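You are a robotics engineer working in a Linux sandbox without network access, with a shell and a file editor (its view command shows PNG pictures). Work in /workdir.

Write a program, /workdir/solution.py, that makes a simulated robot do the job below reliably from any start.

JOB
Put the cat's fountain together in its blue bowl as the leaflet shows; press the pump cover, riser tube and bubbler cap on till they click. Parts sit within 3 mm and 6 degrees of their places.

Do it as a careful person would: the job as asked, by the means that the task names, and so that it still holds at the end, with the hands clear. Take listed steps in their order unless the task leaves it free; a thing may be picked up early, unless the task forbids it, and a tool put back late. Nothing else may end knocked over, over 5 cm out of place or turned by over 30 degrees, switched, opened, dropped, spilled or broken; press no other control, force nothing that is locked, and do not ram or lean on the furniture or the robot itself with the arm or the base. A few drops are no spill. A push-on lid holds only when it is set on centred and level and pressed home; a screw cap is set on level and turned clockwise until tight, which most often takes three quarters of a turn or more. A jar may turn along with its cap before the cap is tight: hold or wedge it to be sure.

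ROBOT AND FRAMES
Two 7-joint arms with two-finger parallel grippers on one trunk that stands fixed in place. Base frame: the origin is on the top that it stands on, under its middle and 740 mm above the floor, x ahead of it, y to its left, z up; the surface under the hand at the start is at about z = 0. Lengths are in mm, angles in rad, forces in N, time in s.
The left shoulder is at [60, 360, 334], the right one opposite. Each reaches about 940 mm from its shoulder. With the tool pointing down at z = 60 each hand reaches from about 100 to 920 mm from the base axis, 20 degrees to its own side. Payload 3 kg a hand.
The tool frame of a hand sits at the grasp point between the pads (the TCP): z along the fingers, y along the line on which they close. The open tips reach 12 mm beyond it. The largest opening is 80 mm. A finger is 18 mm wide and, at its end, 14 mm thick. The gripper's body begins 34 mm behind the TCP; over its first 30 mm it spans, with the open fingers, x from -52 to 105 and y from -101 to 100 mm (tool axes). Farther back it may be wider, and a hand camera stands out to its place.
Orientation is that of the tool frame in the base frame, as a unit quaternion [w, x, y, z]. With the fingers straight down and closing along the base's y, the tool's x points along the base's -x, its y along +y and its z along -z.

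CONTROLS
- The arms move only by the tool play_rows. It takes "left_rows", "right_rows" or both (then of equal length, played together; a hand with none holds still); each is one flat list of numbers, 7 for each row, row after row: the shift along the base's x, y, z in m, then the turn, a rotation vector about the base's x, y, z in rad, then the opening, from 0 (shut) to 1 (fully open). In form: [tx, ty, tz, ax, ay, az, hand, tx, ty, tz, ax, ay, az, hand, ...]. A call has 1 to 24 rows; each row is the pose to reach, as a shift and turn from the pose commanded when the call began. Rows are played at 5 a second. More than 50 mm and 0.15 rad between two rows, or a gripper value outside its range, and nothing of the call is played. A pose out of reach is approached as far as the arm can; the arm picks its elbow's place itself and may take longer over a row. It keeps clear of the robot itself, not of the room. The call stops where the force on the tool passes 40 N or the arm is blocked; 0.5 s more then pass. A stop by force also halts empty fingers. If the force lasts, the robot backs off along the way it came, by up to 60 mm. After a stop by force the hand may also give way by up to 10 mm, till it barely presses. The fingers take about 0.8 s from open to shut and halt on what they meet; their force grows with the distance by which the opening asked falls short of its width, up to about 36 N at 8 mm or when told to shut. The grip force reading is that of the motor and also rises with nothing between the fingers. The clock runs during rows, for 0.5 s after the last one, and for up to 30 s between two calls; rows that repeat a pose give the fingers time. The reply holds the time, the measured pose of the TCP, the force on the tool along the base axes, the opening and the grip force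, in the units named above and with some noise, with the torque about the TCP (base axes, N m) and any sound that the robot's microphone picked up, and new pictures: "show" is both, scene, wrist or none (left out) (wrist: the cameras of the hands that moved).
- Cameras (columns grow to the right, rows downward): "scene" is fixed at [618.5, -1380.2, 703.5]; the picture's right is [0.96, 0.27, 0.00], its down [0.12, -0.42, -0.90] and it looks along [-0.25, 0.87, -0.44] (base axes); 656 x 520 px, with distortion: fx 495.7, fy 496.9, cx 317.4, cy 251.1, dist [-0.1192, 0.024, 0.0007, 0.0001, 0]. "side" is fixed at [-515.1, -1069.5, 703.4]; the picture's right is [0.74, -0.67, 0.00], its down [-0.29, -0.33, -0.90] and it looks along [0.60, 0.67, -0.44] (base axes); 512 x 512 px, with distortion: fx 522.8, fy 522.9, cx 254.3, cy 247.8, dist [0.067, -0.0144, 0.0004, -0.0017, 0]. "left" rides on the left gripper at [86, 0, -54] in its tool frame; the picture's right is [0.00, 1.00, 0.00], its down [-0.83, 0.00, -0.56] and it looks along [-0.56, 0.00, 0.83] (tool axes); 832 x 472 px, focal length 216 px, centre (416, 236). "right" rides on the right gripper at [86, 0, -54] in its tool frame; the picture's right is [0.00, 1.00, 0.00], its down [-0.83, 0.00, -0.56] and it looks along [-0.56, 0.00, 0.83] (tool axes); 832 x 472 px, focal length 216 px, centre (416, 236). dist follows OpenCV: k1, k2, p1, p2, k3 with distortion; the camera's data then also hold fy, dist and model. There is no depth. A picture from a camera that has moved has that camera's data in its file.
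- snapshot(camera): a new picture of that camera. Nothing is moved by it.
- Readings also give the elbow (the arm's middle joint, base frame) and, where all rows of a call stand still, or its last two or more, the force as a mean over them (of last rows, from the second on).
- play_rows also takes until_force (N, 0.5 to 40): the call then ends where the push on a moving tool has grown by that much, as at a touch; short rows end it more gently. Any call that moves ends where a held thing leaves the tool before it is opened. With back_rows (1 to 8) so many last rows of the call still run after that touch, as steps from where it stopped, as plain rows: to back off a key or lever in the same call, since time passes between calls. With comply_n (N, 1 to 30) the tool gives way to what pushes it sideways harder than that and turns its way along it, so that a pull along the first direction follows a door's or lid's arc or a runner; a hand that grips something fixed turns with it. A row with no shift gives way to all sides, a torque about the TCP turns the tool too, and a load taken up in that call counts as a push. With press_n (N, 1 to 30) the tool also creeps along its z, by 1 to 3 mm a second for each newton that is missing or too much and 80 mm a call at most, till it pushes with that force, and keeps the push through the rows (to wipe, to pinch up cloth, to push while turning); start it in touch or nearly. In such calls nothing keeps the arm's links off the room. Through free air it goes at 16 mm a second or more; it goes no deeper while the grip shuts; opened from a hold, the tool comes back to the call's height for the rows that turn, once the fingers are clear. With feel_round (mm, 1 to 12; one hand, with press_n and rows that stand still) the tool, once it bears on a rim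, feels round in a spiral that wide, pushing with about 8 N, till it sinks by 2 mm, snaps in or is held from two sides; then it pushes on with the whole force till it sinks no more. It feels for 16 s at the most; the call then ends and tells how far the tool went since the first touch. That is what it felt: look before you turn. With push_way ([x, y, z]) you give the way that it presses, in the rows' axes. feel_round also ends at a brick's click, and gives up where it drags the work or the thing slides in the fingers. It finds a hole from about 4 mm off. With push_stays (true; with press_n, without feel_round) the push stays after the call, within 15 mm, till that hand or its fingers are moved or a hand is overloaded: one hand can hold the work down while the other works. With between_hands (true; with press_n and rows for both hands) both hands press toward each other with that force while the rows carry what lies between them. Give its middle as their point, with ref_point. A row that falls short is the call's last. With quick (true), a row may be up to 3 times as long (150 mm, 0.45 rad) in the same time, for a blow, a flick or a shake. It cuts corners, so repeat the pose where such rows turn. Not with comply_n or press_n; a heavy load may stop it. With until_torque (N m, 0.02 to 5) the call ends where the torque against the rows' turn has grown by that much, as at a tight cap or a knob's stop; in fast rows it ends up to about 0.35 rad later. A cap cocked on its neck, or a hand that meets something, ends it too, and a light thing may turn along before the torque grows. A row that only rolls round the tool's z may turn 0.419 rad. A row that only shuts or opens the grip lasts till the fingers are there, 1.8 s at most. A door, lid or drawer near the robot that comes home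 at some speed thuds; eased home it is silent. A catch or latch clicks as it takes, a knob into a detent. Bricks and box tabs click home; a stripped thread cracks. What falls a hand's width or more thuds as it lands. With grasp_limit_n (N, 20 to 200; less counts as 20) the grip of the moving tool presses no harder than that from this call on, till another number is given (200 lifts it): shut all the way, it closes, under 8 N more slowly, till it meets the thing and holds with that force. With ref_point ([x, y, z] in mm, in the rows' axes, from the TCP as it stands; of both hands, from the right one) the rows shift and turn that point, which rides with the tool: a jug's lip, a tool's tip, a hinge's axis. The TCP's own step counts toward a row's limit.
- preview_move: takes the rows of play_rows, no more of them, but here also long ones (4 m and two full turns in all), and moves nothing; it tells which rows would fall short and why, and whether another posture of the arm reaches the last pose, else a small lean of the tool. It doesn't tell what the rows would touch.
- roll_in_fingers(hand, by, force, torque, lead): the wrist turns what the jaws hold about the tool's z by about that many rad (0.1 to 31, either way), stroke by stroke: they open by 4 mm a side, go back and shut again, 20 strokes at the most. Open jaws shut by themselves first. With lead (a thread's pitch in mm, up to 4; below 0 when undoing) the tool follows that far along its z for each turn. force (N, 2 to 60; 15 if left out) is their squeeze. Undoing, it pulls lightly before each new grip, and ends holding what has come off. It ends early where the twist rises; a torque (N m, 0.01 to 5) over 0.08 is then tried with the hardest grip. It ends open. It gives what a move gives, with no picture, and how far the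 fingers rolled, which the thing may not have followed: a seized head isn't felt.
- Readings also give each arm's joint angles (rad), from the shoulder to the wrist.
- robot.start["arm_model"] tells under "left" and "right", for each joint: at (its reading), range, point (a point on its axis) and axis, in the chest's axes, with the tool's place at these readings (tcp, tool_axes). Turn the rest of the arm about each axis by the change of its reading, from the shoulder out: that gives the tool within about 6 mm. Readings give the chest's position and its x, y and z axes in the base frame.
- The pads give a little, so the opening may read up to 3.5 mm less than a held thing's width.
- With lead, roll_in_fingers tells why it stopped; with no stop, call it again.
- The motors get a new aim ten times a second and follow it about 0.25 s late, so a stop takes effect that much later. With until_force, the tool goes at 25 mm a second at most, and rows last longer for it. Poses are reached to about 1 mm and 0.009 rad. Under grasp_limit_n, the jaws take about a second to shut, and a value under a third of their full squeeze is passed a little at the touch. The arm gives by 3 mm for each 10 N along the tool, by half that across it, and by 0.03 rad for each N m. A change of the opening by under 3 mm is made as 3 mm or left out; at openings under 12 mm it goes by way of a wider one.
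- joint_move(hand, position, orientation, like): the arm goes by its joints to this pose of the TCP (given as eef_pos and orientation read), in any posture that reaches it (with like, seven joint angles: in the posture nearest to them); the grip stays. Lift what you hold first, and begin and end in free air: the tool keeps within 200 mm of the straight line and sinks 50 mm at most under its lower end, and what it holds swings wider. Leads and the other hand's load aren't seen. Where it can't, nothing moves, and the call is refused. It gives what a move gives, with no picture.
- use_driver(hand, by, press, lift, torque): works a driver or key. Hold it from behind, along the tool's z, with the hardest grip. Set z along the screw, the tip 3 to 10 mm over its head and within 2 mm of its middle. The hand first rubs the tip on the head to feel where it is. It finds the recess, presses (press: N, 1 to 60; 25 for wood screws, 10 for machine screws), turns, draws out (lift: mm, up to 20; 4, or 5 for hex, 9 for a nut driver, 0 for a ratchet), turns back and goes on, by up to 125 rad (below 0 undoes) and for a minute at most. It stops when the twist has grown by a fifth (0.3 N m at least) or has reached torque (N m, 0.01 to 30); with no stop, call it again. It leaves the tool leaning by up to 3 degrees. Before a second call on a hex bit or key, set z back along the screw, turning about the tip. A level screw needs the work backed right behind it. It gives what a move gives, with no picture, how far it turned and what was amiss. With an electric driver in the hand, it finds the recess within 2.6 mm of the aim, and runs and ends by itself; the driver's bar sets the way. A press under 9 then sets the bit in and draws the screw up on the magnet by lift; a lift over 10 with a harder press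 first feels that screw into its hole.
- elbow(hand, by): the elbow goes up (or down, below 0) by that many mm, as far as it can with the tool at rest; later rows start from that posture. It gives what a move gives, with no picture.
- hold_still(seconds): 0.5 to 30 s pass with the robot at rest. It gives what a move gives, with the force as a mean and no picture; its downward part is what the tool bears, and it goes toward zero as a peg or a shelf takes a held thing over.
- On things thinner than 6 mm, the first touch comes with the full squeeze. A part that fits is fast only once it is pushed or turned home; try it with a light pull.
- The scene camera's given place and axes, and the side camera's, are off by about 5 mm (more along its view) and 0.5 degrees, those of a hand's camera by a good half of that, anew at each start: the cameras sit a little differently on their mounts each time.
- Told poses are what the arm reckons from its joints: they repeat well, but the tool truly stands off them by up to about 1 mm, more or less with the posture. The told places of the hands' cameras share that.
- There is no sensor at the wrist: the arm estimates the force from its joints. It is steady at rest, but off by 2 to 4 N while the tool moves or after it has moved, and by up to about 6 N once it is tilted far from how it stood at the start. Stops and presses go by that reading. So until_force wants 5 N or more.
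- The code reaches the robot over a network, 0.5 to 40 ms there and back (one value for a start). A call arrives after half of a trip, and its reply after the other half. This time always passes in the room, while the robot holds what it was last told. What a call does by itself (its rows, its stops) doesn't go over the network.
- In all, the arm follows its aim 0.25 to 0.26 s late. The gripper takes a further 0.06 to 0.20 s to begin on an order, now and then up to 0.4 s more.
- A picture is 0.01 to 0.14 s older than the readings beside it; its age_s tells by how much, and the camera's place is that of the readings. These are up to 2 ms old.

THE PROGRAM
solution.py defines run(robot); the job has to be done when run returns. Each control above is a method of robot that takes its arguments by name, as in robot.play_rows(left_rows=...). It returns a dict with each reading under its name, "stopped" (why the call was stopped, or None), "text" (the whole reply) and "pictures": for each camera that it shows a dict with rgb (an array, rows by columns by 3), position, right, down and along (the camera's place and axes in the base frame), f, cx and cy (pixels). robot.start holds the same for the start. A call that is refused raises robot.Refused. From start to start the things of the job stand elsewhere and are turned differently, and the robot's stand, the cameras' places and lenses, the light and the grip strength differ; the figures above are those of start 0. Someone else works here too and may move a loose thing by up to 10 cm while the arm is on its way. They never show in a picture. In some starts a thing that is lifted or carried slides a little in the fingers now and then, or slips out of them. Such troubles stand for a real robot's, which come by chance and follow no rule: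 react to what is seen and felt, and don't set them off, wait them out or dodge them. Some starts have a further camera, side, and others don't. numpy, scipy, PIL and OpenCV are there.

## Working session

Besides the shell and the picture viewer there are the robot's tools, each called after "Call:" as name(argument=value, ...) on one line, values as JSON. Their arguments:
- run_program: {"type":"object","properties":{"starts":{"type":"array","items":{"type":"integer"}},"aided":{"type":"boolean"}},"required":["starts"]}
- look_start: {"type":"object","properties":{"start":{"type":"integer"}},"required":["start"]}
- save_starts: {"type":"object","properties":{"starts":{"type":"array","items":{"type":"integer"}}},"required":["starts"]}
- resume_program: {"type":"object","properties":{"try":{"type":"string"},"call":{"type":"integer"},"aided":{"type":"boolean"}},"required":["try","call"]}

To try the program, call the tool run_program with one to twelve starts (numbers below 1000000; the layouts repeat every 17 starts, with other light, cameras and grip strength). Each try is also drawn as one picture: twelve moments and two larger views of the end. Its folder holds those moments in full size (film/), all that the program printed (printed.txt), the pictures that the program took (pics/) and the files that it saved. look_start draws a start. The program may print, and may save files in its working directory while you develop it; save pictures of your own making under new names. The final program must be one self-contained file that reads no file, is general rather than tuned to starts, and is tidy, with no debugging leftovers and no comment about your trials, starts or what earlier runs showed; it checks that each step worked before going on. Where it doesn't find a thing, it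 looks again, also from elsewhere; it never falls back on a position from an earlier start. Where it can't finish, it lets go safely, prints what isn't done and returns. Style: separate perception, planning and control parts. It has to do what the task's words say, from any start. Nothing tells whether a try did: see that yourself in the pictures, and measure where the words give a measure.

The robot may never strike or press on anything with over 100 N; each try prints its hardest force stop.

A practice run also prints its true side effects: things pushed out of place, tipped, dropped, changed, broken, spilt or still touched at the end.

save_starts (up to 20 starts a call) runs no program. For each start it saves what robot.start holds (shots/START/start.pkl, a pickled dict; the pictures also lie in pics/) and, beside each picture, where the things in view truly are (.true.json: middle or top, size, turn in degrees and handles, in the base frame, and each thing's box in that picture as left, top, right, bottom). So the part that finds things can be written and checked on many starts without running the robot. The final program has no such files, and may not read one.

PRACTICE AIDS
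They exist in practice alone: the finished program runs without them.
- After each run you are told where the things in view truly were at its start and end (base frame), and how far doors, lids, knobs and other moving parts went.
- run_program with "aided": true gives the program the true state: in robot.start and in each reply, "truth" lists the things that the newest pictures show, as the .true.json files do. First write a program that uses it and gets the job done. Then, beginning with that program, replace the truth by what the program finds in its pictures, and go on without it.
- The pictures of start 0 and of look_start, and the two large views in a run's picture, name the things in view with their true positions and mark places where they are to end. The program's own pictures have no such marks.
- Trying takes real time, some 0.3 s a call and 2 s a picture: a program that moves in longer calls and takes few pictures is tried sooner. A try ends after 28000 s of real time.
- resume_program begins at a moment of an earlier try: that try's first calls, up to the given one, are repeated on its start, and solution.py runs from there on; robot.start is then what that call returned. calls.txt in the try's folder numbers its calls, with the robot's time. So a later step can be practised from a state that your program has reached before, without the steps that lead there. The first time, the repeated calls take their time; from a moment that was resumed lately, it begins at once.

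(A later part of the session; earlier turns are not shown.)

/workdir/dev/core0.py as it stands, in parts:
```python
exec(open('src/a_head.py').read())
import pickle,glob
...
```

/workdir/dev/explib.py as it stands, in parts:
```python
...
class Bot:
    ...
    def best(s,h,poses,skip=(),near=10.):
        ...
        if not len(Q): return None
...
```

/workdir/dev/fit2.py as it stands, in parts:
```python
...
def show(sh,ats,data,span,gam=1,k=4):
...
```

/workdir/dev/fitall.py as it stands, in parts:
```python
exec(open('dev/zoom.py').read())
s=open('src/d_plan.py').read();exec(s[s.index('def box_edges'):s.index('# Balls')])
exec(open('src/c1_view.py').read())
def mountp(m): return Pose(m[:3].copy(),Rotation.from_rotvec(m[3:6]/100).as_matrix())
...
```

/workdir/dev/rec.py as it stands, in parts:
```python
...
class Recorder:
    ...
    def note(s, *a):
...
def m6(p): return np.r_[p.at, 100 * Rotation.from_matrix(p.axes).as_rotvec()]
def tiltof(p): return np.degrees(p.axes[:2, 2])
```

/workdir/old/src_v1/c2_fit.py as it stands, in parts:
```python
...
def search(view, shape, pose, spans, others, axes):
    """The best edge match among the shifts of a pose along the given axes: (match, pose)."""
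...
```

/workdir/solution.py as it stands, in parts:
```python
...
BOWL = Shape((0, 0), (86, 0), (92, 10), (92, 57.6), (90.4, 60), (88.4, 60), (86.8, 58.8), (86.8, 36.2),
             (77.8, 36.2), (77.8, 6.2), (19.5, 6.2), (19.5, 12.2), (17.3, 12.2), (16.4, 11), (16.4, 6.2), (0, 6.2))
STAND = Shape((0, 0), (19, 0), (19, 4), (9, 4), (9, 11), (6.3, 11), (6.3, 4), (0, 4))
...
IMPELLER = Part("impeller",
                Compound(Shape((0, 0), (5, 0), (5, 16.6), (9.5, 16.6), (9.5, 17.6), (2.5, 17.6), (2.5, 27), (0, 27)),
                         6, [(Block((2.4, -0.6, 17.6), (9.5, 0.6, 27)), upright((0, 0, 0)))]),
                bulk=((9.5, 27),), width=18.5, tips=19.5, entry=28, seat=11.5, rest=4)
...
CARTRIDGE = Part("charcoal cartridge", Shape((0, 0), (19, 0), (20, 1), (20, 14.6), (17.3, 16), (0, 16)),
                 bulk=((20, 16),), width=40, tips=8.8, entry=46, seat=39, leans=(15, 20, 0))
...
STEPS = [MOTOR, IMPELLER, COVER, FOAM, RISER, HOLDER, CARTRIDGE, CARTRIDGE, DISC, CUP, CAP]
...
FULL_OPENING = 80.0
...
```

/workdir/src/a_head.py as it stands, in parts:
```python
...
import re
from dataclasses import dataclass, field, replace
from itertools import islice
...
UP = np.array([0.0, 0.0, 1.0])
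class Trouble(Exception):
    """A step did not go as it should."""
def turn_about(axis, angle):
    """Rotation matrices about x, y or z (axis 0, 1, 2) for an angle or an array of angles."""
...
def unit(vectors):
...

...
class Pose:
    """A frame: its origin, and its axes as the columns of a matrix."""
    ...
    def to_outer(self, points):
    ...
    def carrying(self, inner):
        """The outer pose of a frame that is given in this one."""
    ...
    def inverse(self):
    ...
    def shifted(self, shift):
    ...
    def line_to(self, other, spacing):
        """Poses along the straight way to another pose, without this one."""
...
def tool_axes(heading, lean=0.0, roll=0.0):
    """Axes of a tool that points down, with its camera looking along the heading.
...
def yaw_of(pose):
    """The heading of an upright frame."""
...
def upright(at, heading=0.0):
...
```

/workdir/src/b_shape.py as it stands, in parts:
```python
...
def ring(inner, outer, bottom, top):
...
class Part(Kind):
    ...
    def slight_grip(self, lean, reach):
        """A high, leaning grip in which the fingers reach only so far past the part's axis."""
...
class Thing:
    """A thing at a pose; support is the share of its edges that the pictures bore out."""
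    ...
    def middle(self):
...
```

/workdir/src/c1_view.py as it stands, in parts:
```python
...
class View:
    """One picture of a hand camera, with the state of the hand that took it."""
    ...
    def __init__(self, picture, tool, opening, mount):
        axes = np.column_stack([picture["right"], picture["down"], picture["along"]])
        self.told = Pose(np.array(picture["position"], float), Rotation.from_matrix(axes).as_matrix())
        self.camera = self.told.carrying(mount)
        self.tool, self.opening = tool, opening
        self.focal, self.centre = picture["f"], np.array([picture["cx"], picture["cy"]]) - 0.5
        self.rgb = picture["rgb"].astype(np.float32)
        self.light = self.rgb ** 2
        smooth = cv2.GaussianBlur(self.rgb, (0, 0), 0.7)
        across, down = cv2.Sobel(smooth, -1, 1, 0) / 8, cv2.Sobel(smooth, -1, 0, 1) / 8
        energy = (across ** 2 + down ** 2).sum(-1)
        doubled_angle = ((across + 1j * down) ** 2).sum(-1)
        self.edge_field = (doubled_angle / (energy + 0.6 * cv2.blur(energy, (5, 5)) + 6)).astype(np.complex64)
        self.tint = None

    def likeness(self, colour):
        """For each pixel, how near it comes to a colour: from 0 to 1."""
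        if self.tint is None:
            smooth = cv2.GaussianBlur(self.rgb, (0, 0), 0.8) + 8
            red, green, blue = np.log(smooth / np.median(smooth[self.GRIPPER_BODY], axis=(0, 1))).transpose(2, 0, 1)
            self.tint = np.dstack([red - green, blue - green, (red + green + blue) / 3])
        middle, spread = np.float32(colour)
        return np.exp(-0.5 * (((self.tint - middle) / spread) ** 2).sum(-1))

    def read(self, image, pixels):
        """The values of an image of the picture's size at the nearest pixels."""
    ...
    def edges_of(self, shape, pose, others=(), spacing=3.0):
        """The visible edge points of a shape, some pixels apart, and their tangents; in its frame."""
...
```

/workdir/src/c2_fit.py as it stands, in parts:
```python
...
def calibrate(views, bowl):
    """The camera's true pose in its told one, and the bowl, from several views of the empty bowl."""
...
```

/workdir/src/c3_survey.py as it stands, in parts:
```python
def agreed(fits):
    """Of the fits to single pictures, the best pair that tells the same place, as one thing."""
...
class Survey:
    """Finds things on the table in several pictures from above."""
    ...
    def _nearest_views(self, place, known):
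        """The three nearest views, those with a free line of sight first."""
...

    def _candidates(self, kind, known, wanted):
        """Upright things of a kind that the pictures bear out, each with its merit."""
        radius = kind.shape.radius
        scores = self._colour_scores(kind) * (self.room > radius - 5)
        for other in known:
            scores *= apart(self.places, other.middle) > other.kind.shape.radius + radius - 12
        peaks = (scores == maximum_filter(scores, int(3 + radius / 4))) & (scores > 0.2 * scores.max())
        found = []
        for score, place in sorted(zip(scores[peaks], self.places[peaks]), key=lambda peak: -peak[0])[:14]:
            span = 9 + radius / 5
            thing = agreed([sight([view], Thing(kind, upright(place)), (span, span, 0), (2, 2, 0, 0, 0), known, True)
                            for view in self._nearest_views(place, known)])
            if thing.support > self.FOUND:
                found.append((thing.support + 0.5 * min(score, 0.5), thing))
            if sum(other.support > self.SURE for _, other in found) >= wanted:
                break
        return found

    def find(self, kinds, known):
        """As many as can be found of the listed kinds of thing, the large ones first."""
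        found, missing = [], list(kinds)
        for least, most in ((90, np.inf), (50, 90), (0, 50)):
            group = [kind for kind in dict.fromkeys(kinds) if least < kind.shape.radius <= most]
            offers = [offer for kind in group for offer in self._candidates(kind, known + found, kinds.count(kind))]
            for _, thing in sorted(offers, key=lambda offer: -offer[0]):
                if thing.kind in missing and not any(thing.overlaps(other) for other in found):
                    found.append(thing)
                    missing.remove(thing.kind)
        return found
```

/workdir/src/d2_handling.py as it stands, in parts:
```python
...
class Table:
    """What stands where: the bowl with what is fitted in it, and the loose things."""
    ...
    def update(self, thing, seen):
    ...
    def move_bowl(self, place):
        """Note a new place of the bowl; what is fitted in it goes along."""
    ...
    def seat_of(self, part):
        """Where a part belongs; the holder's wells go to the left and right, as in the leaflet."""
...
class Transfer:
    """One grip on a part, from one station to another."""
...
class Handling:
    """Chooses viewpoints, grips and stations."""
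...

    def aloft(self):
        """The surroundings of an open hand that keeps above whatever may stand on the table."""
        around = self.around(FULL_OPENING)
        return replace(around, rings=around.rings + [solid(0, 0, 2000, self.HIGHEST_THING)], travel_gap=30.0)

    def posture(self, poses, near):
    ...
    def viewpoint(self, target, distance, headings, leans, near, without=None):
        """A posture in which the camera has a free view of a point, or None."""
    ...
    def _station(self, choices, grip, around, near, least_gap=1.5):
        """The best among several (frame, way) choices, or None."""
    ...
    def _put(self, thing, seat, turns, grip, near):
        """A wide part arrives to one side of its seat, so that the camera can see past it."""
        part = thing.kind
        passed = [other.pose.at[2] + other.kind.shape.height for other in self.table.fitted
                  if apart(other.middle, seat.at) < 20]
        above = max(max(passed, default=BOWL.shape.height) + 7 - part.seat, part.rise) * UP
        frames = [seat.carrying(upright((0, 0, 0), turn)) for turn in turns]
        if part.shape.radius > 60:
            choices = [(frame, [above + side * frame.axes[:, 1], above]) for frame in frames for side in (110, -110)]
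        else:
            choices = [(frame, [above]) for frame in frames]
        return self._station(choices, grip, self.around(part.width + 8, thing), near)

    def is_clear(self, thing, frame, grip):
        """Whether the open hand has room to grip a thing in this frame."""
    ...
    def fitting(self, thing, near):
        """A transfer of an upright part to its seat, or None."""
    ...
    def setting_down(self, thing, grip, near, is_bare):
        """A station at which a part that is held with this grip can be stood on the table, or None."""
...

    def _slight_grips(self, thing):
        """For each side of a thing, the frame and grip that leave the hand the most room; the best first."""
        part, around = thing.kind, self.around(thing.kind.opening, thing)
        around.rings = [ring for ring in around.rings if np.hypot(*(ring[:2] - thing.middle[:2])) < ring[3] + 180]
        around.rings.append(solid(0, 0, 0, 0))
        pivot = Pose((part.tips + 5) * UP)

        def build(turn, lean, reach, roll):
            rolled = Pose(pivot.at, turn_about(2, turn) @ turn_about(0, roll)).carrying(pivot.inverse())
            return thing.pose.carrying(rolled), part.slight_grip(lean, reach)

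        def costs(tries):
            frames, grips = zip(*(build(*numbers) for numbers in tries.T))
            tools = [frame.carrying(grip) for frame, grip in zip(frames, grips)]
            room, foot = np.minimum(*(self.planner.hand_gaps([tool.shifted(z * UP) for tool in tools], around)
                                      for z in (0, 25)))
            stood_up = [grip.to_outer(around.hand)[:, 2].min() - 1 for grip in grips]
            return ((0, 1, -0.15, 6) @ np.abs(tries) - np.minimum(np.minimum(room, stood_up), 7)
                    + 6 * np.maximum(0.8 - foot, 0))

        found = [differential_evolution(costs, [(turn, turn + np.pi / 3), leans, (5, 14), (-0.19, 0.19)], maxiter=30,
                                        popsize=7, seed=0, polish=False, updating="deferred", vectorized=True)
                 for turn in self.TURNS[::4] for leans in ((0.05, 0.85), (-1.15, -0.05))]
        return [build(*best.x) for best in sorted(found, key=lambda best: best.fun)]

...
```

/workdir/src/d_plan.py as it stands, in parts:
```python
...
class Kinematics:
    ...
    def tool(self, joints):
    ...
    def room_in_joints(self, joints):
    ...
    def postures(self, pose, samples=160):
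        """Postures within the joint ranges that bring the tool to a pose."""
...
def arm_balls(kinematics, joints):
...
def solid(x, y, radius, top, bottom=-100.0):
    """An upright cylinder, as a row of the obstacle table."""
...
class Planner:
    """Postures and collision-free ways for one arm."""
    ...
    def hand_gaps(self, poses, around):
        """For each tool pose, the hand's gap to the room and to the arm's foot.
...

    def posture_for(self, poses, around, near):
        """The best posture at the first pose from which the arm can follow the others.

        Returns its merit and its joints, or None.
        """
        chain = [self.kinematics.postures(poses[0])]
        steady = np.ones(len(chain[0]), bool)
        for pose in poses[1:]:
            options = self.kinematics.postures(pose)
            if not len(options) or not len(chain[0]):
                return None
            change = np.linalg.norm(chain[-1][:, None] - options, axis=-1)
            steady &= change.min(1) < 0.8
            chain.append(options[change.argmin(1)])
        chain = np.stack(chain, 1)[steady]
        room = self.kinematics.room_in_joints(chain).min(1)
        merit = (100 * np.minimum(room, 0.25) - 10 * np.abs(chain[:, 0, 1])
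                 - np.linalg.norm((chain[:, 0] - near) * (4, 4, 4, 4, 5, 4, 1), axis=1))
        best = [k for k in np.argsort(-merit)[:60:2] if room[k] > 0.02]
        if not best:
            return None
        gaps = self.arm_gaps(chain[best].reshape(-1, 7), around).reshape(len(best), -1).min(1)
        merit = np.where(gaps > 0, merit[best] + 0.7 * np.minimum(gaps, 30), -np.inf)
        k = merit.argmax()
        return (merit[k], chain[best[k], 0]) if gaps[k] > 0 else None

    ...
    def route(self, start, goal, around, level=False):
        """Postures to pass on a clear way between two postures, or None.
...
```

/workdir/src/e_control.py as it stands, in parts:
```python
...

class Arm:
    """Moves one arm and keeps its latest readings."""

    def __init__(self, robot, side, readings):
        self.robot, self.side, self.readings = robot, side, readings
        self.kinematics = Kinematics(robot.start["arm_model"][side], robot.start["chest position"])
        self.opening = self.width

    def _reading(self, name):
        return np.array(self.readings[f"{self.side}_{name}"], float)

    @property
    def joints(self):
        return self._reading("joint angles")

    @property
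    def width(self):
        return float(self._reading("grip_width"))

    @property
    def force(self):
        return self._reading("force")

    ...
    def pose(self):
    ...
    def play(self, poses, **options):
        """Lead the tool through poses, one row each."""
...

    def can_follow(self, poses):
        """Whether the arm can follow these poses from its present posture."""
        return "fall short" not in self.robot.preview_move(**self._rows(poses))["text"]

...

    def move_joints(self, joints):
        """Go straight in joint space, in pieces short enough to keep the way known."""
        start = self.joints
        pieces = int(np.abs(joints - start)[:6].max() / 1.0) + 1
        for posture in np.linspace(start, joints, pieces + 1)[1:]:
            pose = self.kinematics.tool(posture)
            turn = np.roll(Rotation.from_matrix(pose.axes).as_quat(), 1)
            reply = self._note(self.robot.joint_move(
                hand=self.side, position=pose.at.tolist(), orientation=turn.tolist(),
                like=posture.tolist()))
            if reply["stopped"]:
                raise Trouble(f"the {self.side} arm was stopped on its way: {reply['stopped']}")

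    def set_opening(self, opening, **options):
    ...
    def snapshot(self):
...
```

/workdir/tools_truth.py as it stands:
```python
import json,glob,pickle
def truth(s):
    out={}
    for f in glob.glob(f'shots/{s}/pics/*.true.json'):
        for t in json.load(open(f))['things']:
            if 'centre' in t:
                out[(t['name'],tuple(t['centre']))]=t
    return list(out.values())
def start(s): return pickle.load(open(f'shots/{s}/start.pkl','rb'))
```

```bash
cd /workdir && python3 - <<'EOF'
def sub(f,a,b):
    s=open(f).read();assert s.count(a)==1,(f,a,s.count(a));open(f,'w').write(s.replace(a,b))
f='src/d2_handling.py';s=open(f).read()
a=s.index('    def _slight_grips')
s=s[:a]+'''    @staticmethod
    def _way_out(tool):
        """A way up from a tight place; it also draws back, which unfolds the arm."""
        back = -unit(tool.axes[:, 2] * (1, 1, 0))
        return [65 * UP + 20 * back, 25 * UP + 4 * back]

    def _slight_grips(self, thing):
        """For each side of a thing, the frame and grip that leave the hand the most room; the best first."""
        part, around = thing.kind, self.around(thing.kind.opening, thing)
        around.rings = [ring for ring in around.rings if np.hypot(*(ring[:2] - thing.middle[:2])) < ring[3] + 180]
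        around.rings.append(solid(0, 0, 0, 0))
        pivot = Pose((part.tips + 5) * UP)

        def build(turn, lean, reach, roll):
            rolled = Pose(pivot.at, turn_about(2, turn) @ turn_about(0, roll)).carrying(pivot.inverse())
            return thing.pose.carrying(rolled), part.slight_grip(lean, reach)

        def costs(tries):
            frames, grips = zip(*(build(*numbers) for numbers in tries.T))
            tools = [frame.carrying(grip) for frame, grip in zip(frames, grips)]
            highs, lows = zip(*([tool.shifted(step) for step in self._way_out(tool)] for tool in tools))
            room, foot = np.minimum(self.planner.hand_gaps(tools, around), self.planner.hand_gaps(lows, around))
            room = np.minimum(room, [grip.to_outer(around.hand)[:, 2].min() - 1 for grip in grips])
            ease = np.array([self.planner.ease(high) if gap > -4 else 0 for high, gap in zip(highs, room + np.minimum(foot, 0))])
            return ((0, 1, -0.15, 6) @ np.abs(tries) - np.minimum(room, 7) + 6 * np.maximum(0.8 - foot, 0)
                    + 80 * np.maximum(0.06 - ease, 0))

        found = [differential_evolution(costs, [(turn, turn + np.pi / 3), leans, (5, 14), (-0.19, 0.19)], maxiter=30,
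                                        popsize=7, seed=0, polish=False, updating="deferred", vectorized=True)
                 for turn in self.TURNS[::4] for leans in ((0.05, 0.85), (-1.15, -0.05))]
        return [build(*best.x) for best in sorted(found, key=lambda best: best.fun)]

    def staging(self, thing, near, is_bare):
        """A transfer to a handy spot for a part that cannot be taken as it must be held, or None."""
        around = self.around(thing.kind.opening, thing)
        for frame, grip in self._slight_grips(thing):
            take = self._station([(frame, self._way_out(frame.carrying(grip)))], grip, around, near, least_gap=0)
            if put := take and self.setting_down(thing, grip, take.joints, is_bare):
                return Transfer(grip, take, put)
        return None
'''
open(f,'w').write(s)
sub('src/d_plan.py','''    def posture_for(self''','''    def ease(self, pose):
        """How far from its joint limits the arm can be with the tool at a pose."""
        return self.kinematics.room_in_joints(self.kinematics.postures(pose, 80)).max(initial=0)

    def posture_for(self''')
EOF
export OMP_NUM_THREADS=1; (python3 dev/p1.py 1 2 3 4 5 7 8 > /tmp/a.txt 2>&1 & python3 dev/p1.py 9 10 11 12 13 14 15 16 > /tmp/b.txt 2>&1; wait); cat /tmp/a.txt /tmp/b.txt
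```

```text
1 12 ['moto stage l37 roll0 back2 gaps[0.5 0.9] d100 3s ', 'impe stage l41 roll0 back0 gaps[7.8 2.4] d45 4s ']
2 8 ['moto stage l14 roll0 back2 gaps[11.6  1.4] d25 4s ', 'impe l15']
3 12 ['moto stage l36 roll8 back5 gaps[4.  0.9] d70 4s ', 'impe stage l-51 roll0 back0 gaps[14.7  5.8] d45 4s ']
4 9 ['impe stage l39 roll8 back2 gaps[7.2 0.8] d70 4s ']
5 9 ['moto stage l20 roll0 back0 gaps[11.9  0.8] d70 4s ']
7 13 ['moto stage l10 roll0 back3 gaps[13.3  1. ] d25 4s ', 'impe stage l18 roll0 back2 gaps[7.4 0.8] d45 4s ']
8 8 ['moto stage l19 roll0 back2 gaps[7.9 1.5] d45 4s ']
9 13 ['impe stage l-56 roll0 back1 gaps[7.  0.8] d45 4s ', 'cove stage l-40 roll0 back0 gaps[8.  8.1] d25 4s ']
10 9 ['moto stage l33 roll0 back0 gaps[13.2  5.1] d44 3s ']
11 9 ['moto stage l31 roll0 back1 gaps[10.6 12.7] d69 4s ']
12 8 ['moto stage l34 roll0 back0 gaps[7.2 7.3] d70 4s ', 'pump cover ABSENT']
13 9 ['moto stage l32 roll0 back1 gaps[12.9  7.7] d44 4s ']
14 12 ['moto stage l36 roll0 back0 gaps[7.2 3.2] d45 4s ', 'impe stage l40 roll10 back3 gaps[6.1 0.8] d70 3s ']
15 10 ['impe stage l32 roll0 back0 gaps[10.8 14. ] d45 5s ']
16 12 ['moto stage l33 roll9 back7 gaps[2.4 0.8] d100 3s ', 'impe stage l40 roll10 back3 gaps[5.7 0.8] d70 3s ']
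```

```bash
cd /workdir && cat >> src/c2_fit.py <<'EOF'


STANDING = (2, 2, 0.2, 0, 0)
LEVEL = (2, 2, 1, 0, 0)
ADRIFT = (2, 2, 2, 3, 3)
SEEN = 0.42


def measurable(view, thing, others):
    """Whether enough of a thing should show in a picture to measure it."""
    return len(view.edges_of(thing.kind.shape, thing.pose, others, spacing=2.0)[0]) > 70


def track(view, guess, others):
    """Fit a thing that may have slid or tipped a little since it was last seen."""
    near = sight([view], guess, (1.5, 1.5, 1.5), ADRIFT, others)
    far = sight([view], guess, (7, 7, 9), ADRIFT, others)
    return far if far.support > near.support + 0.06 else near
EOF
python3 - <<'EOF'
def sub(f,a,b):
    s=open(f).read();assert s.count(a)==1,(f,a,s.count(a));open(f,'w').write(s.replace(a,b))
f='src/c3_survey.py'
sub(f,'''            span = 9 + radius / 5
            thing = agreed([sight([view], Thing(kind, upright(place)), (span, span, 0), (2, 2, 0, 0, 0), known, True)
                            for view in self._nearest_views(place, known)])
''','''            thing = self.check(Thing(kind, upright(place)), known, 9 + radius / 5)
''')
sub(f,'''    def _candidates(self''','''    def check(self, guess, known, span=3.0):
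        """What the nearest pictures make of a thing that is thought to be near a place."""
        return agreed([sight([view], guess, (span, span, 0), (2, 2, 0, 0, 0), known, True)
                       for view in self._nearest_views(guess.pose.at, known)])

    def _candidates(self''')
sub(f,'''    def find(self, kinds, known):''','''    def inventory(self, kinds, expected, fitted):
        """The loose things of these kinds: those that are still where expected, and those found anew."""
        found = [thing for thing in expected if self.check(thing, fitted).support > self.FOUND]
        missing = list((Counter(kinds) - Counter(thing.kind for thing in found)).elements())
        found += self.find([kind for kind in missing if kind is not IMPELLER], fitted + found)
        if IMPELLER in missing:
            in_stands = [self.check(Thing(IMPELLER, thing.pose.carrying(IN_STAND)), fitted + [thing])
                         for thing in found if thing.kind is STAND]
            found += [thing for thing in in_stands if thing.support > 0.3] or self.find([IMPELLER], fitted + found)
        return found

    def find(self, kinds, known):''')
sub('src/a_head.py','from dataclasses','from collections import Counter\nfrom dataclasses')
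sub('src/c1_view.py','''        self.camera = self.told.carrying(mount)
        self.tool''','''        self.mount_at(mount)
        self.tool''')
sub('src/c1_view.py','''    def likeness(self''','''    def mount_at(self, mount):
        """Place the camera by its true pose in its told one."""
        self.camera = self.told.carrying(mount)

    def likeness(self''')
f='src/d2_handling.py'
sub(f,'''    def aloft(self):
        """The surroundings of an open hand that keeps above whatever may stand on the table."""
        around = self.around(FULL_OPENING)
        return replace(around, rings=around.rings + [solid(0, 0, 2000, self.HIGHEST_THING)], travel_gap=30.0)
''','''    def aloft(self):
        """The surroundings of an open hand that keeps above whatever may stand on the table."""
        around = self.around(FULL_OPENING)
        return replace(around, rings=around.rings + [solid(0, 0, 2000, self.HIGHEST_THING)], travel_gap=12.0)
''')
sub(f,'+ 7 - part.seat','+ 9 - part.seat')
f='src/e_control.py';s=open(f).read()
a=s.index('    def can_follow');b=s.index('    def move_joints')
s=s[:a]+'''    def follow(self, corners, spacing=15.0, **options):
        """Lead the tool straight from one pose to the next, until something stops it."""
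        poses = [pose for a, b in zip([self.pose, *corners], corners) for pose in a.line_to(b, spacing)]
        for first in range(0, len(poses), self.MOST_ROWS):
            reply = self.play(poses[first:first + self.MOST_ROWS], **options)
            if reply["stopped"]:
                break
        return reply

    def press_till_click(self):
        """Push down ever harder; whether a click was heard."""
        return any(clicked(self.play([self.pose] * 8, press_n=force, push_way=[0, 0, -1])) for force in (17, 23, 30))

'''+s[b:]
s=s.replace('''class Arm:
    """Moves one arm and keeps its latest readings."""
''','''def clicked(reply):
    return bool(re.search(r"heard:.*(snap|click)", reply["text"]))


class Arm:
    """Moves one arm and keeps its latest readings."""
    MOST_ROWS = 24
''')
open(f,'w').write(s)
EOF
cat > src/f_job.py <<'EOF'


# ======================================================================================
# The job
# ======================================================================================

class Job:
    """Ties perception, planning and control together."""
    ATTEMPTS = 7
    PARKING = Pose(np.array([400.0, 300.0, 250.0]), tool_axes(0.0))
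    FOLDED = np.array([0, 0, 0, 2.8, 2.7, -0.3, 0])
    LOOKOUTS = [(100, -300), (260, -360), (260, -60), (260, 240), (100, 280)]
    MORE_LOOKOUTS = [(20, 400), (380, 120), (200, 60), (380, -200), (170, -170), (20, -420)]
    NUDGES = [(0, 0), (0, 0), (1.3, 0), (-1.3, 0), (0, 1.3), (0, -1.3), (2.6, 0), (-2.6, 0)]

    def __init__(self, robot):
        readings = dict(robot.start)
        self.refused = robot.Refused
        self.idle_arm, self.arm = Arm(robot, "left", readings), Arm(robot, "right", readings)
        self.planner, self.table = Planner(self.arm.kinematics), Table()
        self.handling = Handling(self.planner, self.table, self.idle_arm.balls)
        self.mount = Pose(np.zeros(3))
        self.survey = self.held = self.grip = None
        self.at_bowl = self.FOLDED

    @property
    def to_do(self):
        return STEPS[max(len(self.table.fitted) - 1, 0):]

    def run(self):
        try:
            self.persist(self.prepare, lambda: None)
            while self.to_do:
                self.persist(self.install, self.recover)
        except Trouble:
            print("Not done:", ", ".join(part.name for part in self.to_do))
        else:
            print("The fountain is assembled.")
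        self.withdraw()

    def persist(self, step, remedy):
        for attempt in range(self.ATTEMPTS):
            try:
                if attempt:
                    remedy()
                return step()
            except Trouble as trouble:
                print(f"{self.to_do[0].name}: {trouble}")
        raise Trouble

    # ---- getting about ----

    def travel(self, joints, around, arm=None, level=False):
        arm = arm or self.arm
        planner = self.planner if arm is self.arm else Planner(arm.kinematics)
        if joints is None:
            raise Trouble("no posture of the arm suits")
        for attempt in range(10):
            way = planner.route(arm.joints, joints, around, level and attempt < 5)
            try:
                for posture in way or ():
                    arm.move_joints(posture)
            except self.refused:
                continue
            if way:
                return
        raise Trouble("the arm finds no way")

    def carry(self, station):
        around = replace(self.handling.around(self.held.kind.width, held=self.held), travel_gap=12.0)
        self.travel(station.joints, around, level=True)
        self.check_grip()

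    def park_idle_arm(self):
        around = replace(self.handling.aloft(), other_arm=self.arm.balls)
        choice = Planner(self.idle_arm.kinematics).posture_for([self.PARKING], around, self.idle_arm.joints)
        self.travel(choice and choice[1], around, self.idle_arm)
        self.handling.other_arm = self.idle_arm.balls

    def withdraw(self):
        try:
            self.free_hand()
            self.travel(self.lookout(self.LOOKOUTS[1]), self.handling.aloft())
        except Trouble as trouble:
            print("Could not withdraw:", trouble)

    # ---- looking ----

    def look(self):
        return View(self.arm.snapshot(), self.arm.pose, self.arm.width, self.mount)

    def look_from(self, joints):
        self.travel(joints, self.handling.aloft())
        return self.look()

    def lookout(self, place):
        """A posture that has the camera straight above a place, which is given from the arm's foot."""
        headings = np.arctan2(place[1], place[0]) / 2 + np.radians([0, 20, -20, 40, -40])
        target = np.r_[self.arm.kinematics.shoulder[:2] + place, 0]
        return self.handling.viewpoint(target, 280, headings, [-34], self.arm.joints)

    def look_round(self, lookouts, earlier=()):
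        postures = (self.lookout(place) for place in lookouts)
        views = [*earlier, *(self.look_from(joints) for joints in postures if joints is not None)]
        self.survey = Survey(views, self.arm.kinematics.shoulder)
        self.table.leaflet_x = self.survey.leaflet_x

    def take_stock(self):
        """Find the loose things in the survey; where some are missing, look from elsewhere too."""
        wanted = [STAND, *self.to_do]
        self.table.loose = self.survey.inventory(wanted, self.table.loose, self.table.fitted)
        if len(self.table.loose) < len(wanted):
            self.look_round(self.MORE_LOOKOUTS, self.survey.views)
            self.table.loose = self.survey.inventory(wanted, self.table.loose, self.table.fitted)

    def prepare(self):
        """Make room, find the bowl, calibrate the camera on it, and find the parts."""
        self.park_idle_arm()
        self.look_round(self.LOOKOUTS)
        if not (bowls := self.survey.find([BOWL], [])):
            self.look_round(self.MORE_LOOKOUTS, self.survey.views)
            bowls = self.survey.find([BOWL], [])
        if not bowls:
            raise Trouble("the bowl is not to be seen")
        place, views = bowls[0].pose.at, []
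        inward = self.arm.kinematics.shoulder - place
        for turn, back in ((0, 0), (1.4, 0), (-1.4, 0), (0, 60)):
            pose = upright(place, np.arctan2(inward[1], inward[0]) + turn).carrying(
                Pose(np.array([-back, 0, 96]), tool_axes(0.0)))
            views.append(self.look_from(self.handling.posture([pose], self.arm.joints if views else self.FOLDED)))
        mount, bowl = calibrate(views, bowls[0])
        if bowl.support < SEEN:
            raise Trouble("the bowl is not where it was seen")
        self.mount, self.table.fitted, self.at_bowl = mount, [bowl], self.arm.joints
        for view in self.survey.views:
            view.mount_at(mount)
        self.look_round((), self.survey.views)
        self.take_stock()

    def confirm(self, thing, view):
        """Measure a loose thing from nearby."""
        seen = sight([view], thing, (7, 7, 0), STANDING, self.table.things(thing), any_turn=True)
        if seen.support < SEEN:
            self.table.loose.remove(thing)
            raise Trouble("it is not where it was seen")
        self.table.update(thing, seen)
        return seen

    def find_seat(self, part, view, hiding):
        """Measure the bowl and the part's guide, as far as they show, and give the part's seat."""
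        bowl, lift = self.table.find(BOWL), 0.0
        others = self.table.things(bowl) + hiding
        if measurable(view, bowl, others):
            seen = sight([view], bowl, (6, 6, 0), LEVEL, others)
            if seen.support < SEEN:
                raise Trouble("the bowl is not where it was seen")
            self.table.move_bowl(seen.pose.at)
            lift = seen.pose.at[2] * UP
        guide = self.table.find(part.guide)
        others = self.table.things(guide) + hiding
        if part.guide is not BOWL and measurable(view, guide, others):
            seen = sight([view], guide.shifted(lift), (2, 2, 0), STANDING, others)
            if seen.support > SEEN:
                self.table.update(guide, seen.shifted((guide.pose.at - seen.pose.at) * UP))
        return self.table.seat_of(part).shifted(lift)

    def watch_held(self, view):
        """Measure how the held part sits in the fingers; gives it in the base frame."""
        guess = replace(self.held, pose=view.tool.carrying(self.held.pose))
        seen = track(view, guess, self.table.things())
        if seen.support < SEEN:
            return guess
        self.held = replace(seen, pose=view.tool.inverse().carrying(seen.pose))
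        return seen

    def aim(self):
        """Look at the held part and at its seat; gives the seat."""
        self.check_grip()
        view = self.look()
        return self.find_seat(self.held.kind, view, [self.watch_held(view)])

    # ---- handling ----

    def holds(self):
        return self.held and abs(self.arm.width - self.held.kind.width) < 7

    def check_grip(self):
        if not self.holds():
            raise Trouble("it slipped out of the fingers")

    def foot(self):
        return self.arm.pose.to_outer(self.held.pose.at)

    def tool_for(self, axes, foot):
        """The pose of the tool, near the given axes, that holds the part upright with its foot at a place."""
        axes = Rotation.align_vectors(UP, axes @ self.held.pose.axes[:, 2])[0].as_matrix() @ axes
        return Pose(foot - axes @ self.held.pose.at, axes)

    def approach(self, thing, station):
        self.arm.set_opening(thing.kind.opening)
        self.travel(station.joints, self.handling.around(thing.kind.opening))

    def take(self, thing, frame, way, grip):
        """Come down on a part, grip it and lift it."""
        part, tool = thing.kind, frame.carrying(grip)
        corners = [tool.shifted(step) for step in way]
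        self.arm.follow([*corners[1:], tool.shifted(12 * UP), tool], 8.0, until_force=10)
        if np.linalg.norm(self.arm.pose.at - tool.at) > 2.5:
            self.arm.follow(corners[::-1])
            raise Trouble("something is in the fingers' way")
        self.arm.set_opening(part.width - 4 if part.soft else 0, grasp_limit_n=40)
        spin = upright((0, 0, 0), yaw_of(frame.inverse().carrying(thing.pose)))
        self.held, self.grip = Thing(part, grip.inverse().carrying(spin)), grip
        if not self.holds():
            self.let_go(part.opening, corners[::-1])
            raise Trouble("the fingers missed it")
        self.table.loose.remove(thing)
        self.arm.follow(corners[::-1], 10.0)
        self.check_grip()

    def let_go(self, opening, corners):
        """Open and draw back; gives the part as it was left."""
        left = replace(self.held, pose=self.arm.pose.carrying(self.held.pose))
        self.held = None
        self.arm.set_opening(opening)
        self.arm.follow(corners, 10.0)
        return left

    def set_down(self, station):
        """Stand the held part on the table."""
        self.carry(station)
        self.watch_held(self.look())
        axes = station.frame.carrying(self.grip).axes
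        tool = self.tool_for(axes, station.frame.at)
        self.arm.follow([tool.shifted(8 * UP)], until_force=10)
        self.arm.follow([tool.shifted(-0.8 * UP)], 2.0, until_force=6)
        self.check_grip()
        left = self.let_go(self.held.kind.opening, [tool.shifted(station.way[0])])
        self.table.loose.insert(0, Thing(left.kind, upright(left.pose.at * (1, 1, 0), yaw_of(left.pose))))

    def stage(self, thing):
        """Bring a part from an awkward place to one where it can be taken properly."""
        joints = self.handling.viewpoint(thing.middle, 190, Handling.TURNS, (-34, -24, -14, -4), self.arm.joints, thing)
        thing = self.confirm(thing, self.look_from(joints))
        if not (transfer := self.handling.staging(thing, self.arm.joints, self.is_bare(thing))):
            raise Trouble("there is no way to grip it")
        self.approach(thing, transfer.take)
        self.take(thing, transfer.take.frame, transfer.take.way, transfer.grip)
        self.set_down(transfer.put)

    def is_bare(self, thing):
        return lambda place, radius: self.survey.is_bare(place, radius, [thing])

    def fetch(self, part):
        """Take a part as it must be held; gives the station at its seat."""
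        for _ in range(4):
            thing = next((thing for thing in self.table.loose if thing.kind is part), None)
            if not thing:
                raise Trouble("it is not to be seen")
            if not (transfer := self.handling.fitting(thing, self.at_bowl)):
                self.stage(thing)
                continue
            self.approach(thing, transfer.take)
            seen = self.confirm(thing, self.look())
            frame = transfer.take.frame.shifted((seen.pose.at - thing.pose.at) * (1, 1, 0))
            if self.handling.is_clear(seen, frame, transfer.grip):
                self.take(seen, frame, transfer.take.way, transfer.grip)
                return transfer.put
        raise Trouble("there is no room to grip it")

    def insert(self, station):
        """Lower the held part into its seat, with small changes of aim if it is blocked, and press it home."""
        part, axes = self.held.kind, station.frame.carrying(self.grip).axes
        seat = self.aim()
        entry = (part.entry - part.seat) * UP
        steps = [*station.way, entry + 8 * UP] if len(station.way) > 1 else [entry + 8 * UP]
        self.arm.follow([self.tool_for(axes, seat.at + step) for step in steps], 10.0, until_force=10)
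        for nudge in self.NUDGES:
            seat = self.aim().shifted(station.frame.axes[:, :2] @ nudge)
            self.arm.follow([self.tool_for(axes, seat.at + entry + 3 * UP)])
            spacing = max(1.5, (entry[2] + 5) / 22)
            reply = self.arm.follow([self.tool_for(axes, seat.at - 1.5 * UP)], spacing, until_force=15)
            self.check_grip()
            if self.foot()[2] < seat.at[2] + 2.5 and (not part.clicks or clicked(reply) or self.arm.press_till_click()):
                return
            self.arm.follow([self.tool_for(axes, self.foot() * (1, 1, 0) + (part.entry + 8) * UP)], 6.0)
        raise Trouble("it does not go into its seat")

    def check_seated(self, left):
        """Look whether a part that was let go sits in its place."""
        part, view = left.kind, self.look()
        seen = track(view, left, self.table.things())
        off = seen.pose.at - self.find_seat(part, view, [seen]).at
        if seen.support < SEEN or np.linalg.norm(off) > 2.7 or seen.tilt > np.radians(4.5):
            self.table.loose.insert(0, seen)
            raise Trouble("it does not sit in its place")
        self.table.fitted.append(Thing(part, upright((*seen.pose.at[:2], part.seat), yaw_of(seen.pose))))

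    def install(self):
        part = self.to_do[0]
        station = self.fetch(part)
        self.carry(station)
        self.at_bowl = self.arm.joints
        self.insert(station)
        self.check_seated(self.let_go(part.width + 8, [self.arm.pose.shifted(station.way[-1])]))

    # ---- after a mishap ----

    def free_hand(self):
        """Rise, and set down what the hand still holds."""
        self.arm.follow([self.arm.pose.shifted(max(110 - self.arm.pose.at[2], 10) * UP)], until_force=15)
        if self.holds():
            thing = replace(self.held, pose=self.arm.pose.carrying(self.held.pose))
            if not (station := self.handling.setting_down(thing, self.grip, self.arm.joints, self.is_bare(thing))):
                raise Trouble("there is no room to set it down")
            self.set_down(station)
        self.held = None
        self.arm.set_opening(FULL_OPENING)

    def recover(self):
        self.free_hand()
        self.look_round(self.LOOKOUTS)
        bowl, *contents = self.table.fitted
        seen = self.survey.check(bowl, contents)
        if seen.support < SEEN:
            self.table.move_bowl(self.survey.check(bowl, contents, 110.0).pose.at)
        self.take_stock()


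def run(robot):
    Job(robot).run()
EOF
python3 - <<'EOF'
def sub(f,a,b):
    s=open(f).read();assert s.count(a)==1,(f,a,s.count(a));open(f,'w').write(s.replace(a,b))
sub('/workdir/src/e_control.py','''    @property
    def force(self):
        return self._reading("force")
''','''    @property
    def balls(self):
        return arm_balls(self.kinematics, self.joints)
''')
EOF
cat > dev/main.py <<'EOF'

# ---- development only: logging of the job ----
import functools, traceback, sys
def tshort(t):
    if t is None: return None
    if isinstance(t, Thing): return '%s %s tilt%.1f s%.2f' % (t.kind.name.split()[-1][:5], np.round(t.pose.at, 1), np.degrees(t.tilt), t.support)
    if isinstance(t, Pose): return str(np.round(t.at, 1))
    if isinstance(t, Transfer): return 'lean %.0f h %.0f %.0f roll %.0f put %s q %s %s' % (np.degrees(np.arctan2(t.grip.axes[0, 2], -t.grip.axes[2, 2])), np.degrees(yaw_of(t.take.frame)), np.degrees(yaw_of(t.put.frame)), np.degrees(np.arccos(t.take.frame.axes[2, 2].clip(-1, 1))), np.round(t.put.frame.at), t.take.joints, t.put.joints)
    if isinstance(t, (list, tuple)): return '; '.join(str(tshort(u)) for u in t)
    return str(t)[:60]
REC = [None]; JOB = [None]
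def logged(owner, name, show=None, tag=False):
    f = getattr(owner, name) if owner else globals()[name]
    @functools.wraps(f)
    def g(*a, **k):
        r = REC[0]
        if tag: r.tag = name + '_' + (JOB[0].to_do[0].name.split()[-1] if JOB[0].to_do else '')
        t0 = time.time(); out = f(*a, **k)
        if show: r.note(name, show(out, *a), *(['%.0fs' % (time.time() - t0)] if time.time() - t0 > 3 else []))
        return out
    setattr(owner, name, g) if owner else globals().__setitem__(name, g)
def tr(kind):
    T = REC[0].truth; ns = ['c1', 'c2'] if kind is CARTRIDGE else ['fountain bowl'] if kind is BOWL else [kind.name]
    return ' '.join('T%s z%s t%s' % (T[n]['centre'][:2], T[n]['foot_top_z'][0], T[n].get('tilt')) for n in ns if n in T)
_look = Job.look
def look(s):
    r = REC[0]; r.extra = dict(mount=m6(s.mount).tolist(), held=s.held and (s.held.kind.name, m6(s.held.pose).tolist()),
        things=[(t.kind.name, m6(t.pose).tolist()) for t in s.table.things()])
    r.tag = sys._getframe(1).f_code.co_name + '_' + (s.to_do[0].name.split()[-1] if s.to_do else '')
    return _look(s)
Job.look = look
_sight = sight; LAST = []
def sight(*a, **k):
    out = _sight(*a, **k); LAST.append(out); del LAST[:-4]; return out
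logged(None, 'calibrate', lambda o, *a: '%s %s' % (m6(o[0]), tshort(o[1])))
logged(Survey, 'inventory', lambda o, *a: tshort(o))
logged(Handling, 'fitting', lambda o, s, t, *a: '===== %s %s' % (tshort(t), tshort(o)))
logged(Handling, 'staging', lambda o, *a: tshort(o))
logged(Planner, 'route', lambda o, s, a, b, ar, lv=False: '%s %s' % (o and len(o), lv))
logged(Job, 'confirm', lambda o, *a: tshort(o) + ' ' + tr(o.kind))
logged(Job, 'watch_held', lambda o, s, v: 'in grip %s %s s%.2f %s' % (s.grip.carrying(s.held.pose).at, tiltof(s.grip.carrying(s.held.pose)), LAST[-1].support if o.support == 1 else o.support, '' if any(o is l for l in LAST) else 'UNSEEN'))
logged(Job, 'find_seat', lambda o, s, p, *a: tshort(o) + ' | ' + tshort([l for l in LAST[-2:] if l.kind is not p]))
logged(Job, 'check_seated', lambda o, s, l: tshort([x for x in LAST if x.kind is l.kind]) + ' ' + tr(l.kind))
_T = Trouble.__init__
def _init(s, *a):
    _T(s, *a); REC[0] and REC[0].note('!!!!! TROUBLE', *a, '| last:', tshort(LAST[-2:]))
Trouble.__init__ = _init
_install = Job.install
def install(s):
    save(s, 'pre'); _install(s)
    if len(s.table.fitted) > UPTO: raise StopIteration
def save(s, tag):
    pickle.dump(dict(mount=m6(s.mount), fitted=[(t.kind.name, m6(t.pose)) for t in s.table.fitted], loose=[(t.kind.name, m6(t.pose)) for t in s.table.loose], leaflet_x=s.table.leaflet_x, at_bowl=s.at_bowl), open('state_%d_%d.pkl' % (len(s.table.fitted) - 1, REC[0].n), 'wb'))
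Job.install = install
UPTO = 99
def run(robot):
    REC[0] = Recorder(robot); JOB[0] = j = Job(REC[0]); t0 = time.time()
    try: j.run()
    except StopIteration: pass
    except Exception: print(traceback.format_exc()[-900:])
    print('real %.0f s, robot %.0f s' % (time.time() - t0, REC[0].state['time']))
EOF
cat > dev/lg.sh <<'EOF'
#!/bin/bash
# short log: notes and calls with options.  usage: lg.sh RUNPREFIX [width]
f=$(ls -d runs/$1*/ | head -1)log.txt
grep -v -e ' snapshot ' $f | grep -e '#' -e '{' -e REFUSED -e stopped -e heard -e short | sed -E "s/ q \[[^]]*\] F/ F/; s/play_rows r //; s/  +/ /g; s/\[ /[/g; s/'//g; s/, push_way: \[0, 0, -1\]//" | cut -c1-${2:-200}
EOF
python3 build.py dev/rec.py dev/main.py && python3 -c "import solution"
```

```text
(no output)
```

Call:
run_program(starts=[0,16], aided=true)

```text
start 0: the program ran to its end; ended at 375 s after 275 calls; force stops 0; side effects: none; picture: runs/016_start0/film.png
truly, at the start (base frame, mm): fountain bowl middle [295.0, -346.0, 30.0], turned -91.0 degrees; pump motor middle [240.0, -209.0, 11.0], turned -78.0 degrees; impeller middle [137.0, -472.0, 18.0], turned -126.0 degrees; foam sleeve middle [225.0, -563.0, 13.0], turned -90.0 degrees; filter holder middle [375.0, -560.0, 11.0], turned -65.0 degrees; charcoal cartridge middle [109.0, -635.0, 8.0], turned -129.0 degrees; charcoal cartridge middle [209.0, -671.0, 8.0], turned -80.0 degrees; drinking disc middle [393.0, -149.0, 11.0], turned -91.0 degrees; spout cup middle [235.0, -74.0, 14.0], turned -115.0 degrees; pump cover middle [119.0, -163.0, 15.0], turned -65.0 degrees; riser tube middle [167.0, -575.0, 35.0], turned -64.0 degrees; bubbler cap middle [191.0, -785.0, 8.0], turned -108.0 degrees; fountain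 leaflet middle [605.0, -379.0, 133.0], turned -90.0 degrees; white clothespin middle [235.0, 15.0, 8.0], turned 14.0 degrees; yellow t-shirt middle [416.0, 261.0, 2.0], its own corners (two of the hem, then the upper outer ends) [[166.0, 398.0, 2.0], [207.0, 67.0, 2.0], [561.0, 24.0, 3.0], [499.0, 525.0, 3.0]], the middle of its top edge [617.0, 285.0, 2.0], 100% lying open
truly, at the end (base frame, mm): fountain bowl middle [295.0, -346.0, 30.0], turned -91.0 degrees; pump motor middle [295.0, -346.0, 17.0], turned 43.0 degrees; impeller middle [271.0, -470.0, 14.0], turned -179.0 degrees; foam sleeve middle [225.0, -563.0, 13.0], turned -90.0 degrees; filter holder middle [375.0, -560.0, 11.0], turned -65.0 degrees; charcoal cartridge middle [109.0, -635.0, 8.0], turned -129.0 degrees; charcoal cartridge middle [209.0, -671.0, 8.0], turned -80.0 degrees; drinking disc middle [393.0, -149.0, 11.0], turned -91.0 degrees; spout cup middle [235.0, -74.0, 14.0], turned -115.0 degrees; pump cover middle [119.0, -163.0, 15.0], turned -65.0 degrees; riser tube middle [167.0, -575.0, 35.0], turned -64.0 degrees; bubbler cap middle [191.0, -785.0, 8.0], turned -108.0 degrees; yellow t-shirt middle [416.0, 261.0, 2.0], its own corners (two of the hem, then the upper outer ends) [[166.0, 398.0, 2.0], [207.0, 67.0, 2.0], [561.0, 24.0, 3.0], [499.0, 525.0, 3.0]], the middle of its top edge [617.0, 285.0, 2.0], 100% lying open; impeller stand middle [137.0, -472.0, 6.0], turned -126.0 degrees; white clothespin middle [235.0, 15.0, 8.0], turned 14.0 degrees; folded blue t-shirt middle [448.0, 672.0, 31.0], turned -89.0 degrees
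pump motor: the bowl is not to be seen
pump motor: the bowl is not to be seen
pump motor: the bowl is not to be seen
impeller: the arm finds no way
impeller: it is not where it was seen
impeller: it is not where it was seen
impeller: it is not where it was seen
impeller: it is not where it was seen
impeller: it is not where it was seen
impeller: it is not where it was seen
Not done: impeller, pump cover, foam sleeve, riser tube, filter holder, charcoal cartridge, charcoal cartridge, drinking disc, spout cup, bubbler cap
real 458 s, robot 375 s

start 16: the program ran to its end; ended at 173 s after 168 calls; force stops 0; side effects: none; picture: runs/016_start16/film.png
truly, at the start (base frame, mm): fountain bowl middle [310.0, -350.0, 30.0], turned -90.0 degrees; pump motor middle [167.0, -311.0, 11.0], turned -119.0 degrees; impeller middle [152.0, -414.0, 18.0], turned -108.0 degrees; foam sleeve middle [225.0, -563.0, 13.0], turned -90.0 degrees; filter holder middle [375.0, -560.0, 11.0], turned -65.0 degrees; charcoal cartridge middle [155.0, -561.0, 8.0], turned -111.0 degrees; charcoal cartridge middle [166.0, -668.0, 8.0], turned -111.0 degrees; drinking disc middle [375.0, -140.0, 11.0], turned -91.0 degrees; spout cup middle [147.0, -149.0, 14.0], turned -73.0 degrees; pump cover middle [253.0, -128.0, 15.0], turned -90.0 degrees; riser tube middle [229.0, -669.0, 35.0], turned -112.0 degrees; bubbler cap middle [358.0, -793.0, 8.0], turned -118.0 degrees; fountain leaflet middle [604.0, -400.0, 133.0], turned -90.0 degrees; impeller stand middle [152.0, -414.0, 6.0], turned -108.0 degrees
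truly, at the end (base frame, mm): fountain bowl middle [310.0, -350.0, 30.0], turned -90.0 degrees; pump motor middle [167.0, -311.0, 11.0], turned -119.0 degrees; impeller middle [152.0, -414.0, 18.0], turned -108.0 degrees; foam sleeve middle [225.0, -563.0, 13.0], turned -90.0 degrees; filter holder middle [375.0, -560.0, 11.0], turned -65.0 degrees; charcoal cartridge middle [155.0, -561.0, 8.0], turned -111.0 degrees; charcoal cartridge middle [166.0, -668.0, 8.0], turned -111.0 degrees; drinking disc middle [375.0, -140.0, 11.0], turned -91.0 degrees; spout cup middle [147.0, -149.0, 14.0], turned -73.0 degrees; pump cover middle [253.0, -128.0, 15.0], turned -90.0 degrees; riser tube middle [229.0, -669.0, 35.0], turned -112.0 degrees; bubbler cap middle [358.0, -793.0, 8.0], turned -118.0 degrees; yellow t-shirt middle [416.0, 261.0, 2.0], its own corners (two of the hem, then the upper outer ends) [[166.0, 398.0, 2.0], [207.0, 67.0, 2.0], [561.0, 24.0, 3.0], [499.0, 525.0, 3.0]], the middle of its top edge [617.0, 285.0, 2.0], 100% lying open; fountain leaflet middle [604.0, -400.0, 133.0], turned -90.0 degrees; impeller stand middle [152.0, -414.0, 6.0], turned -108.0 degrees; white clothespin middle [235.0, 15.0, 8.0], turned 14.0 degrees
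pump motor: the bowl is not to be seen
pump motor: the bowl is not to be seen
pump motor: the bowl is not to be seen
pump motor: the bowl is not to be seen
pump motor: the bowl is not to be seen
pump motor: the bowl is not to be seen
pump motor: the bowl is not to be seen
Not done: pump motor, impeller, pump cover, foam sleeve, riser tube, filter holder, charcoal cartridge, charcoal cartridge, drinking disc, spout cup, bubbler cap
real 227 s, robot 173 s
```

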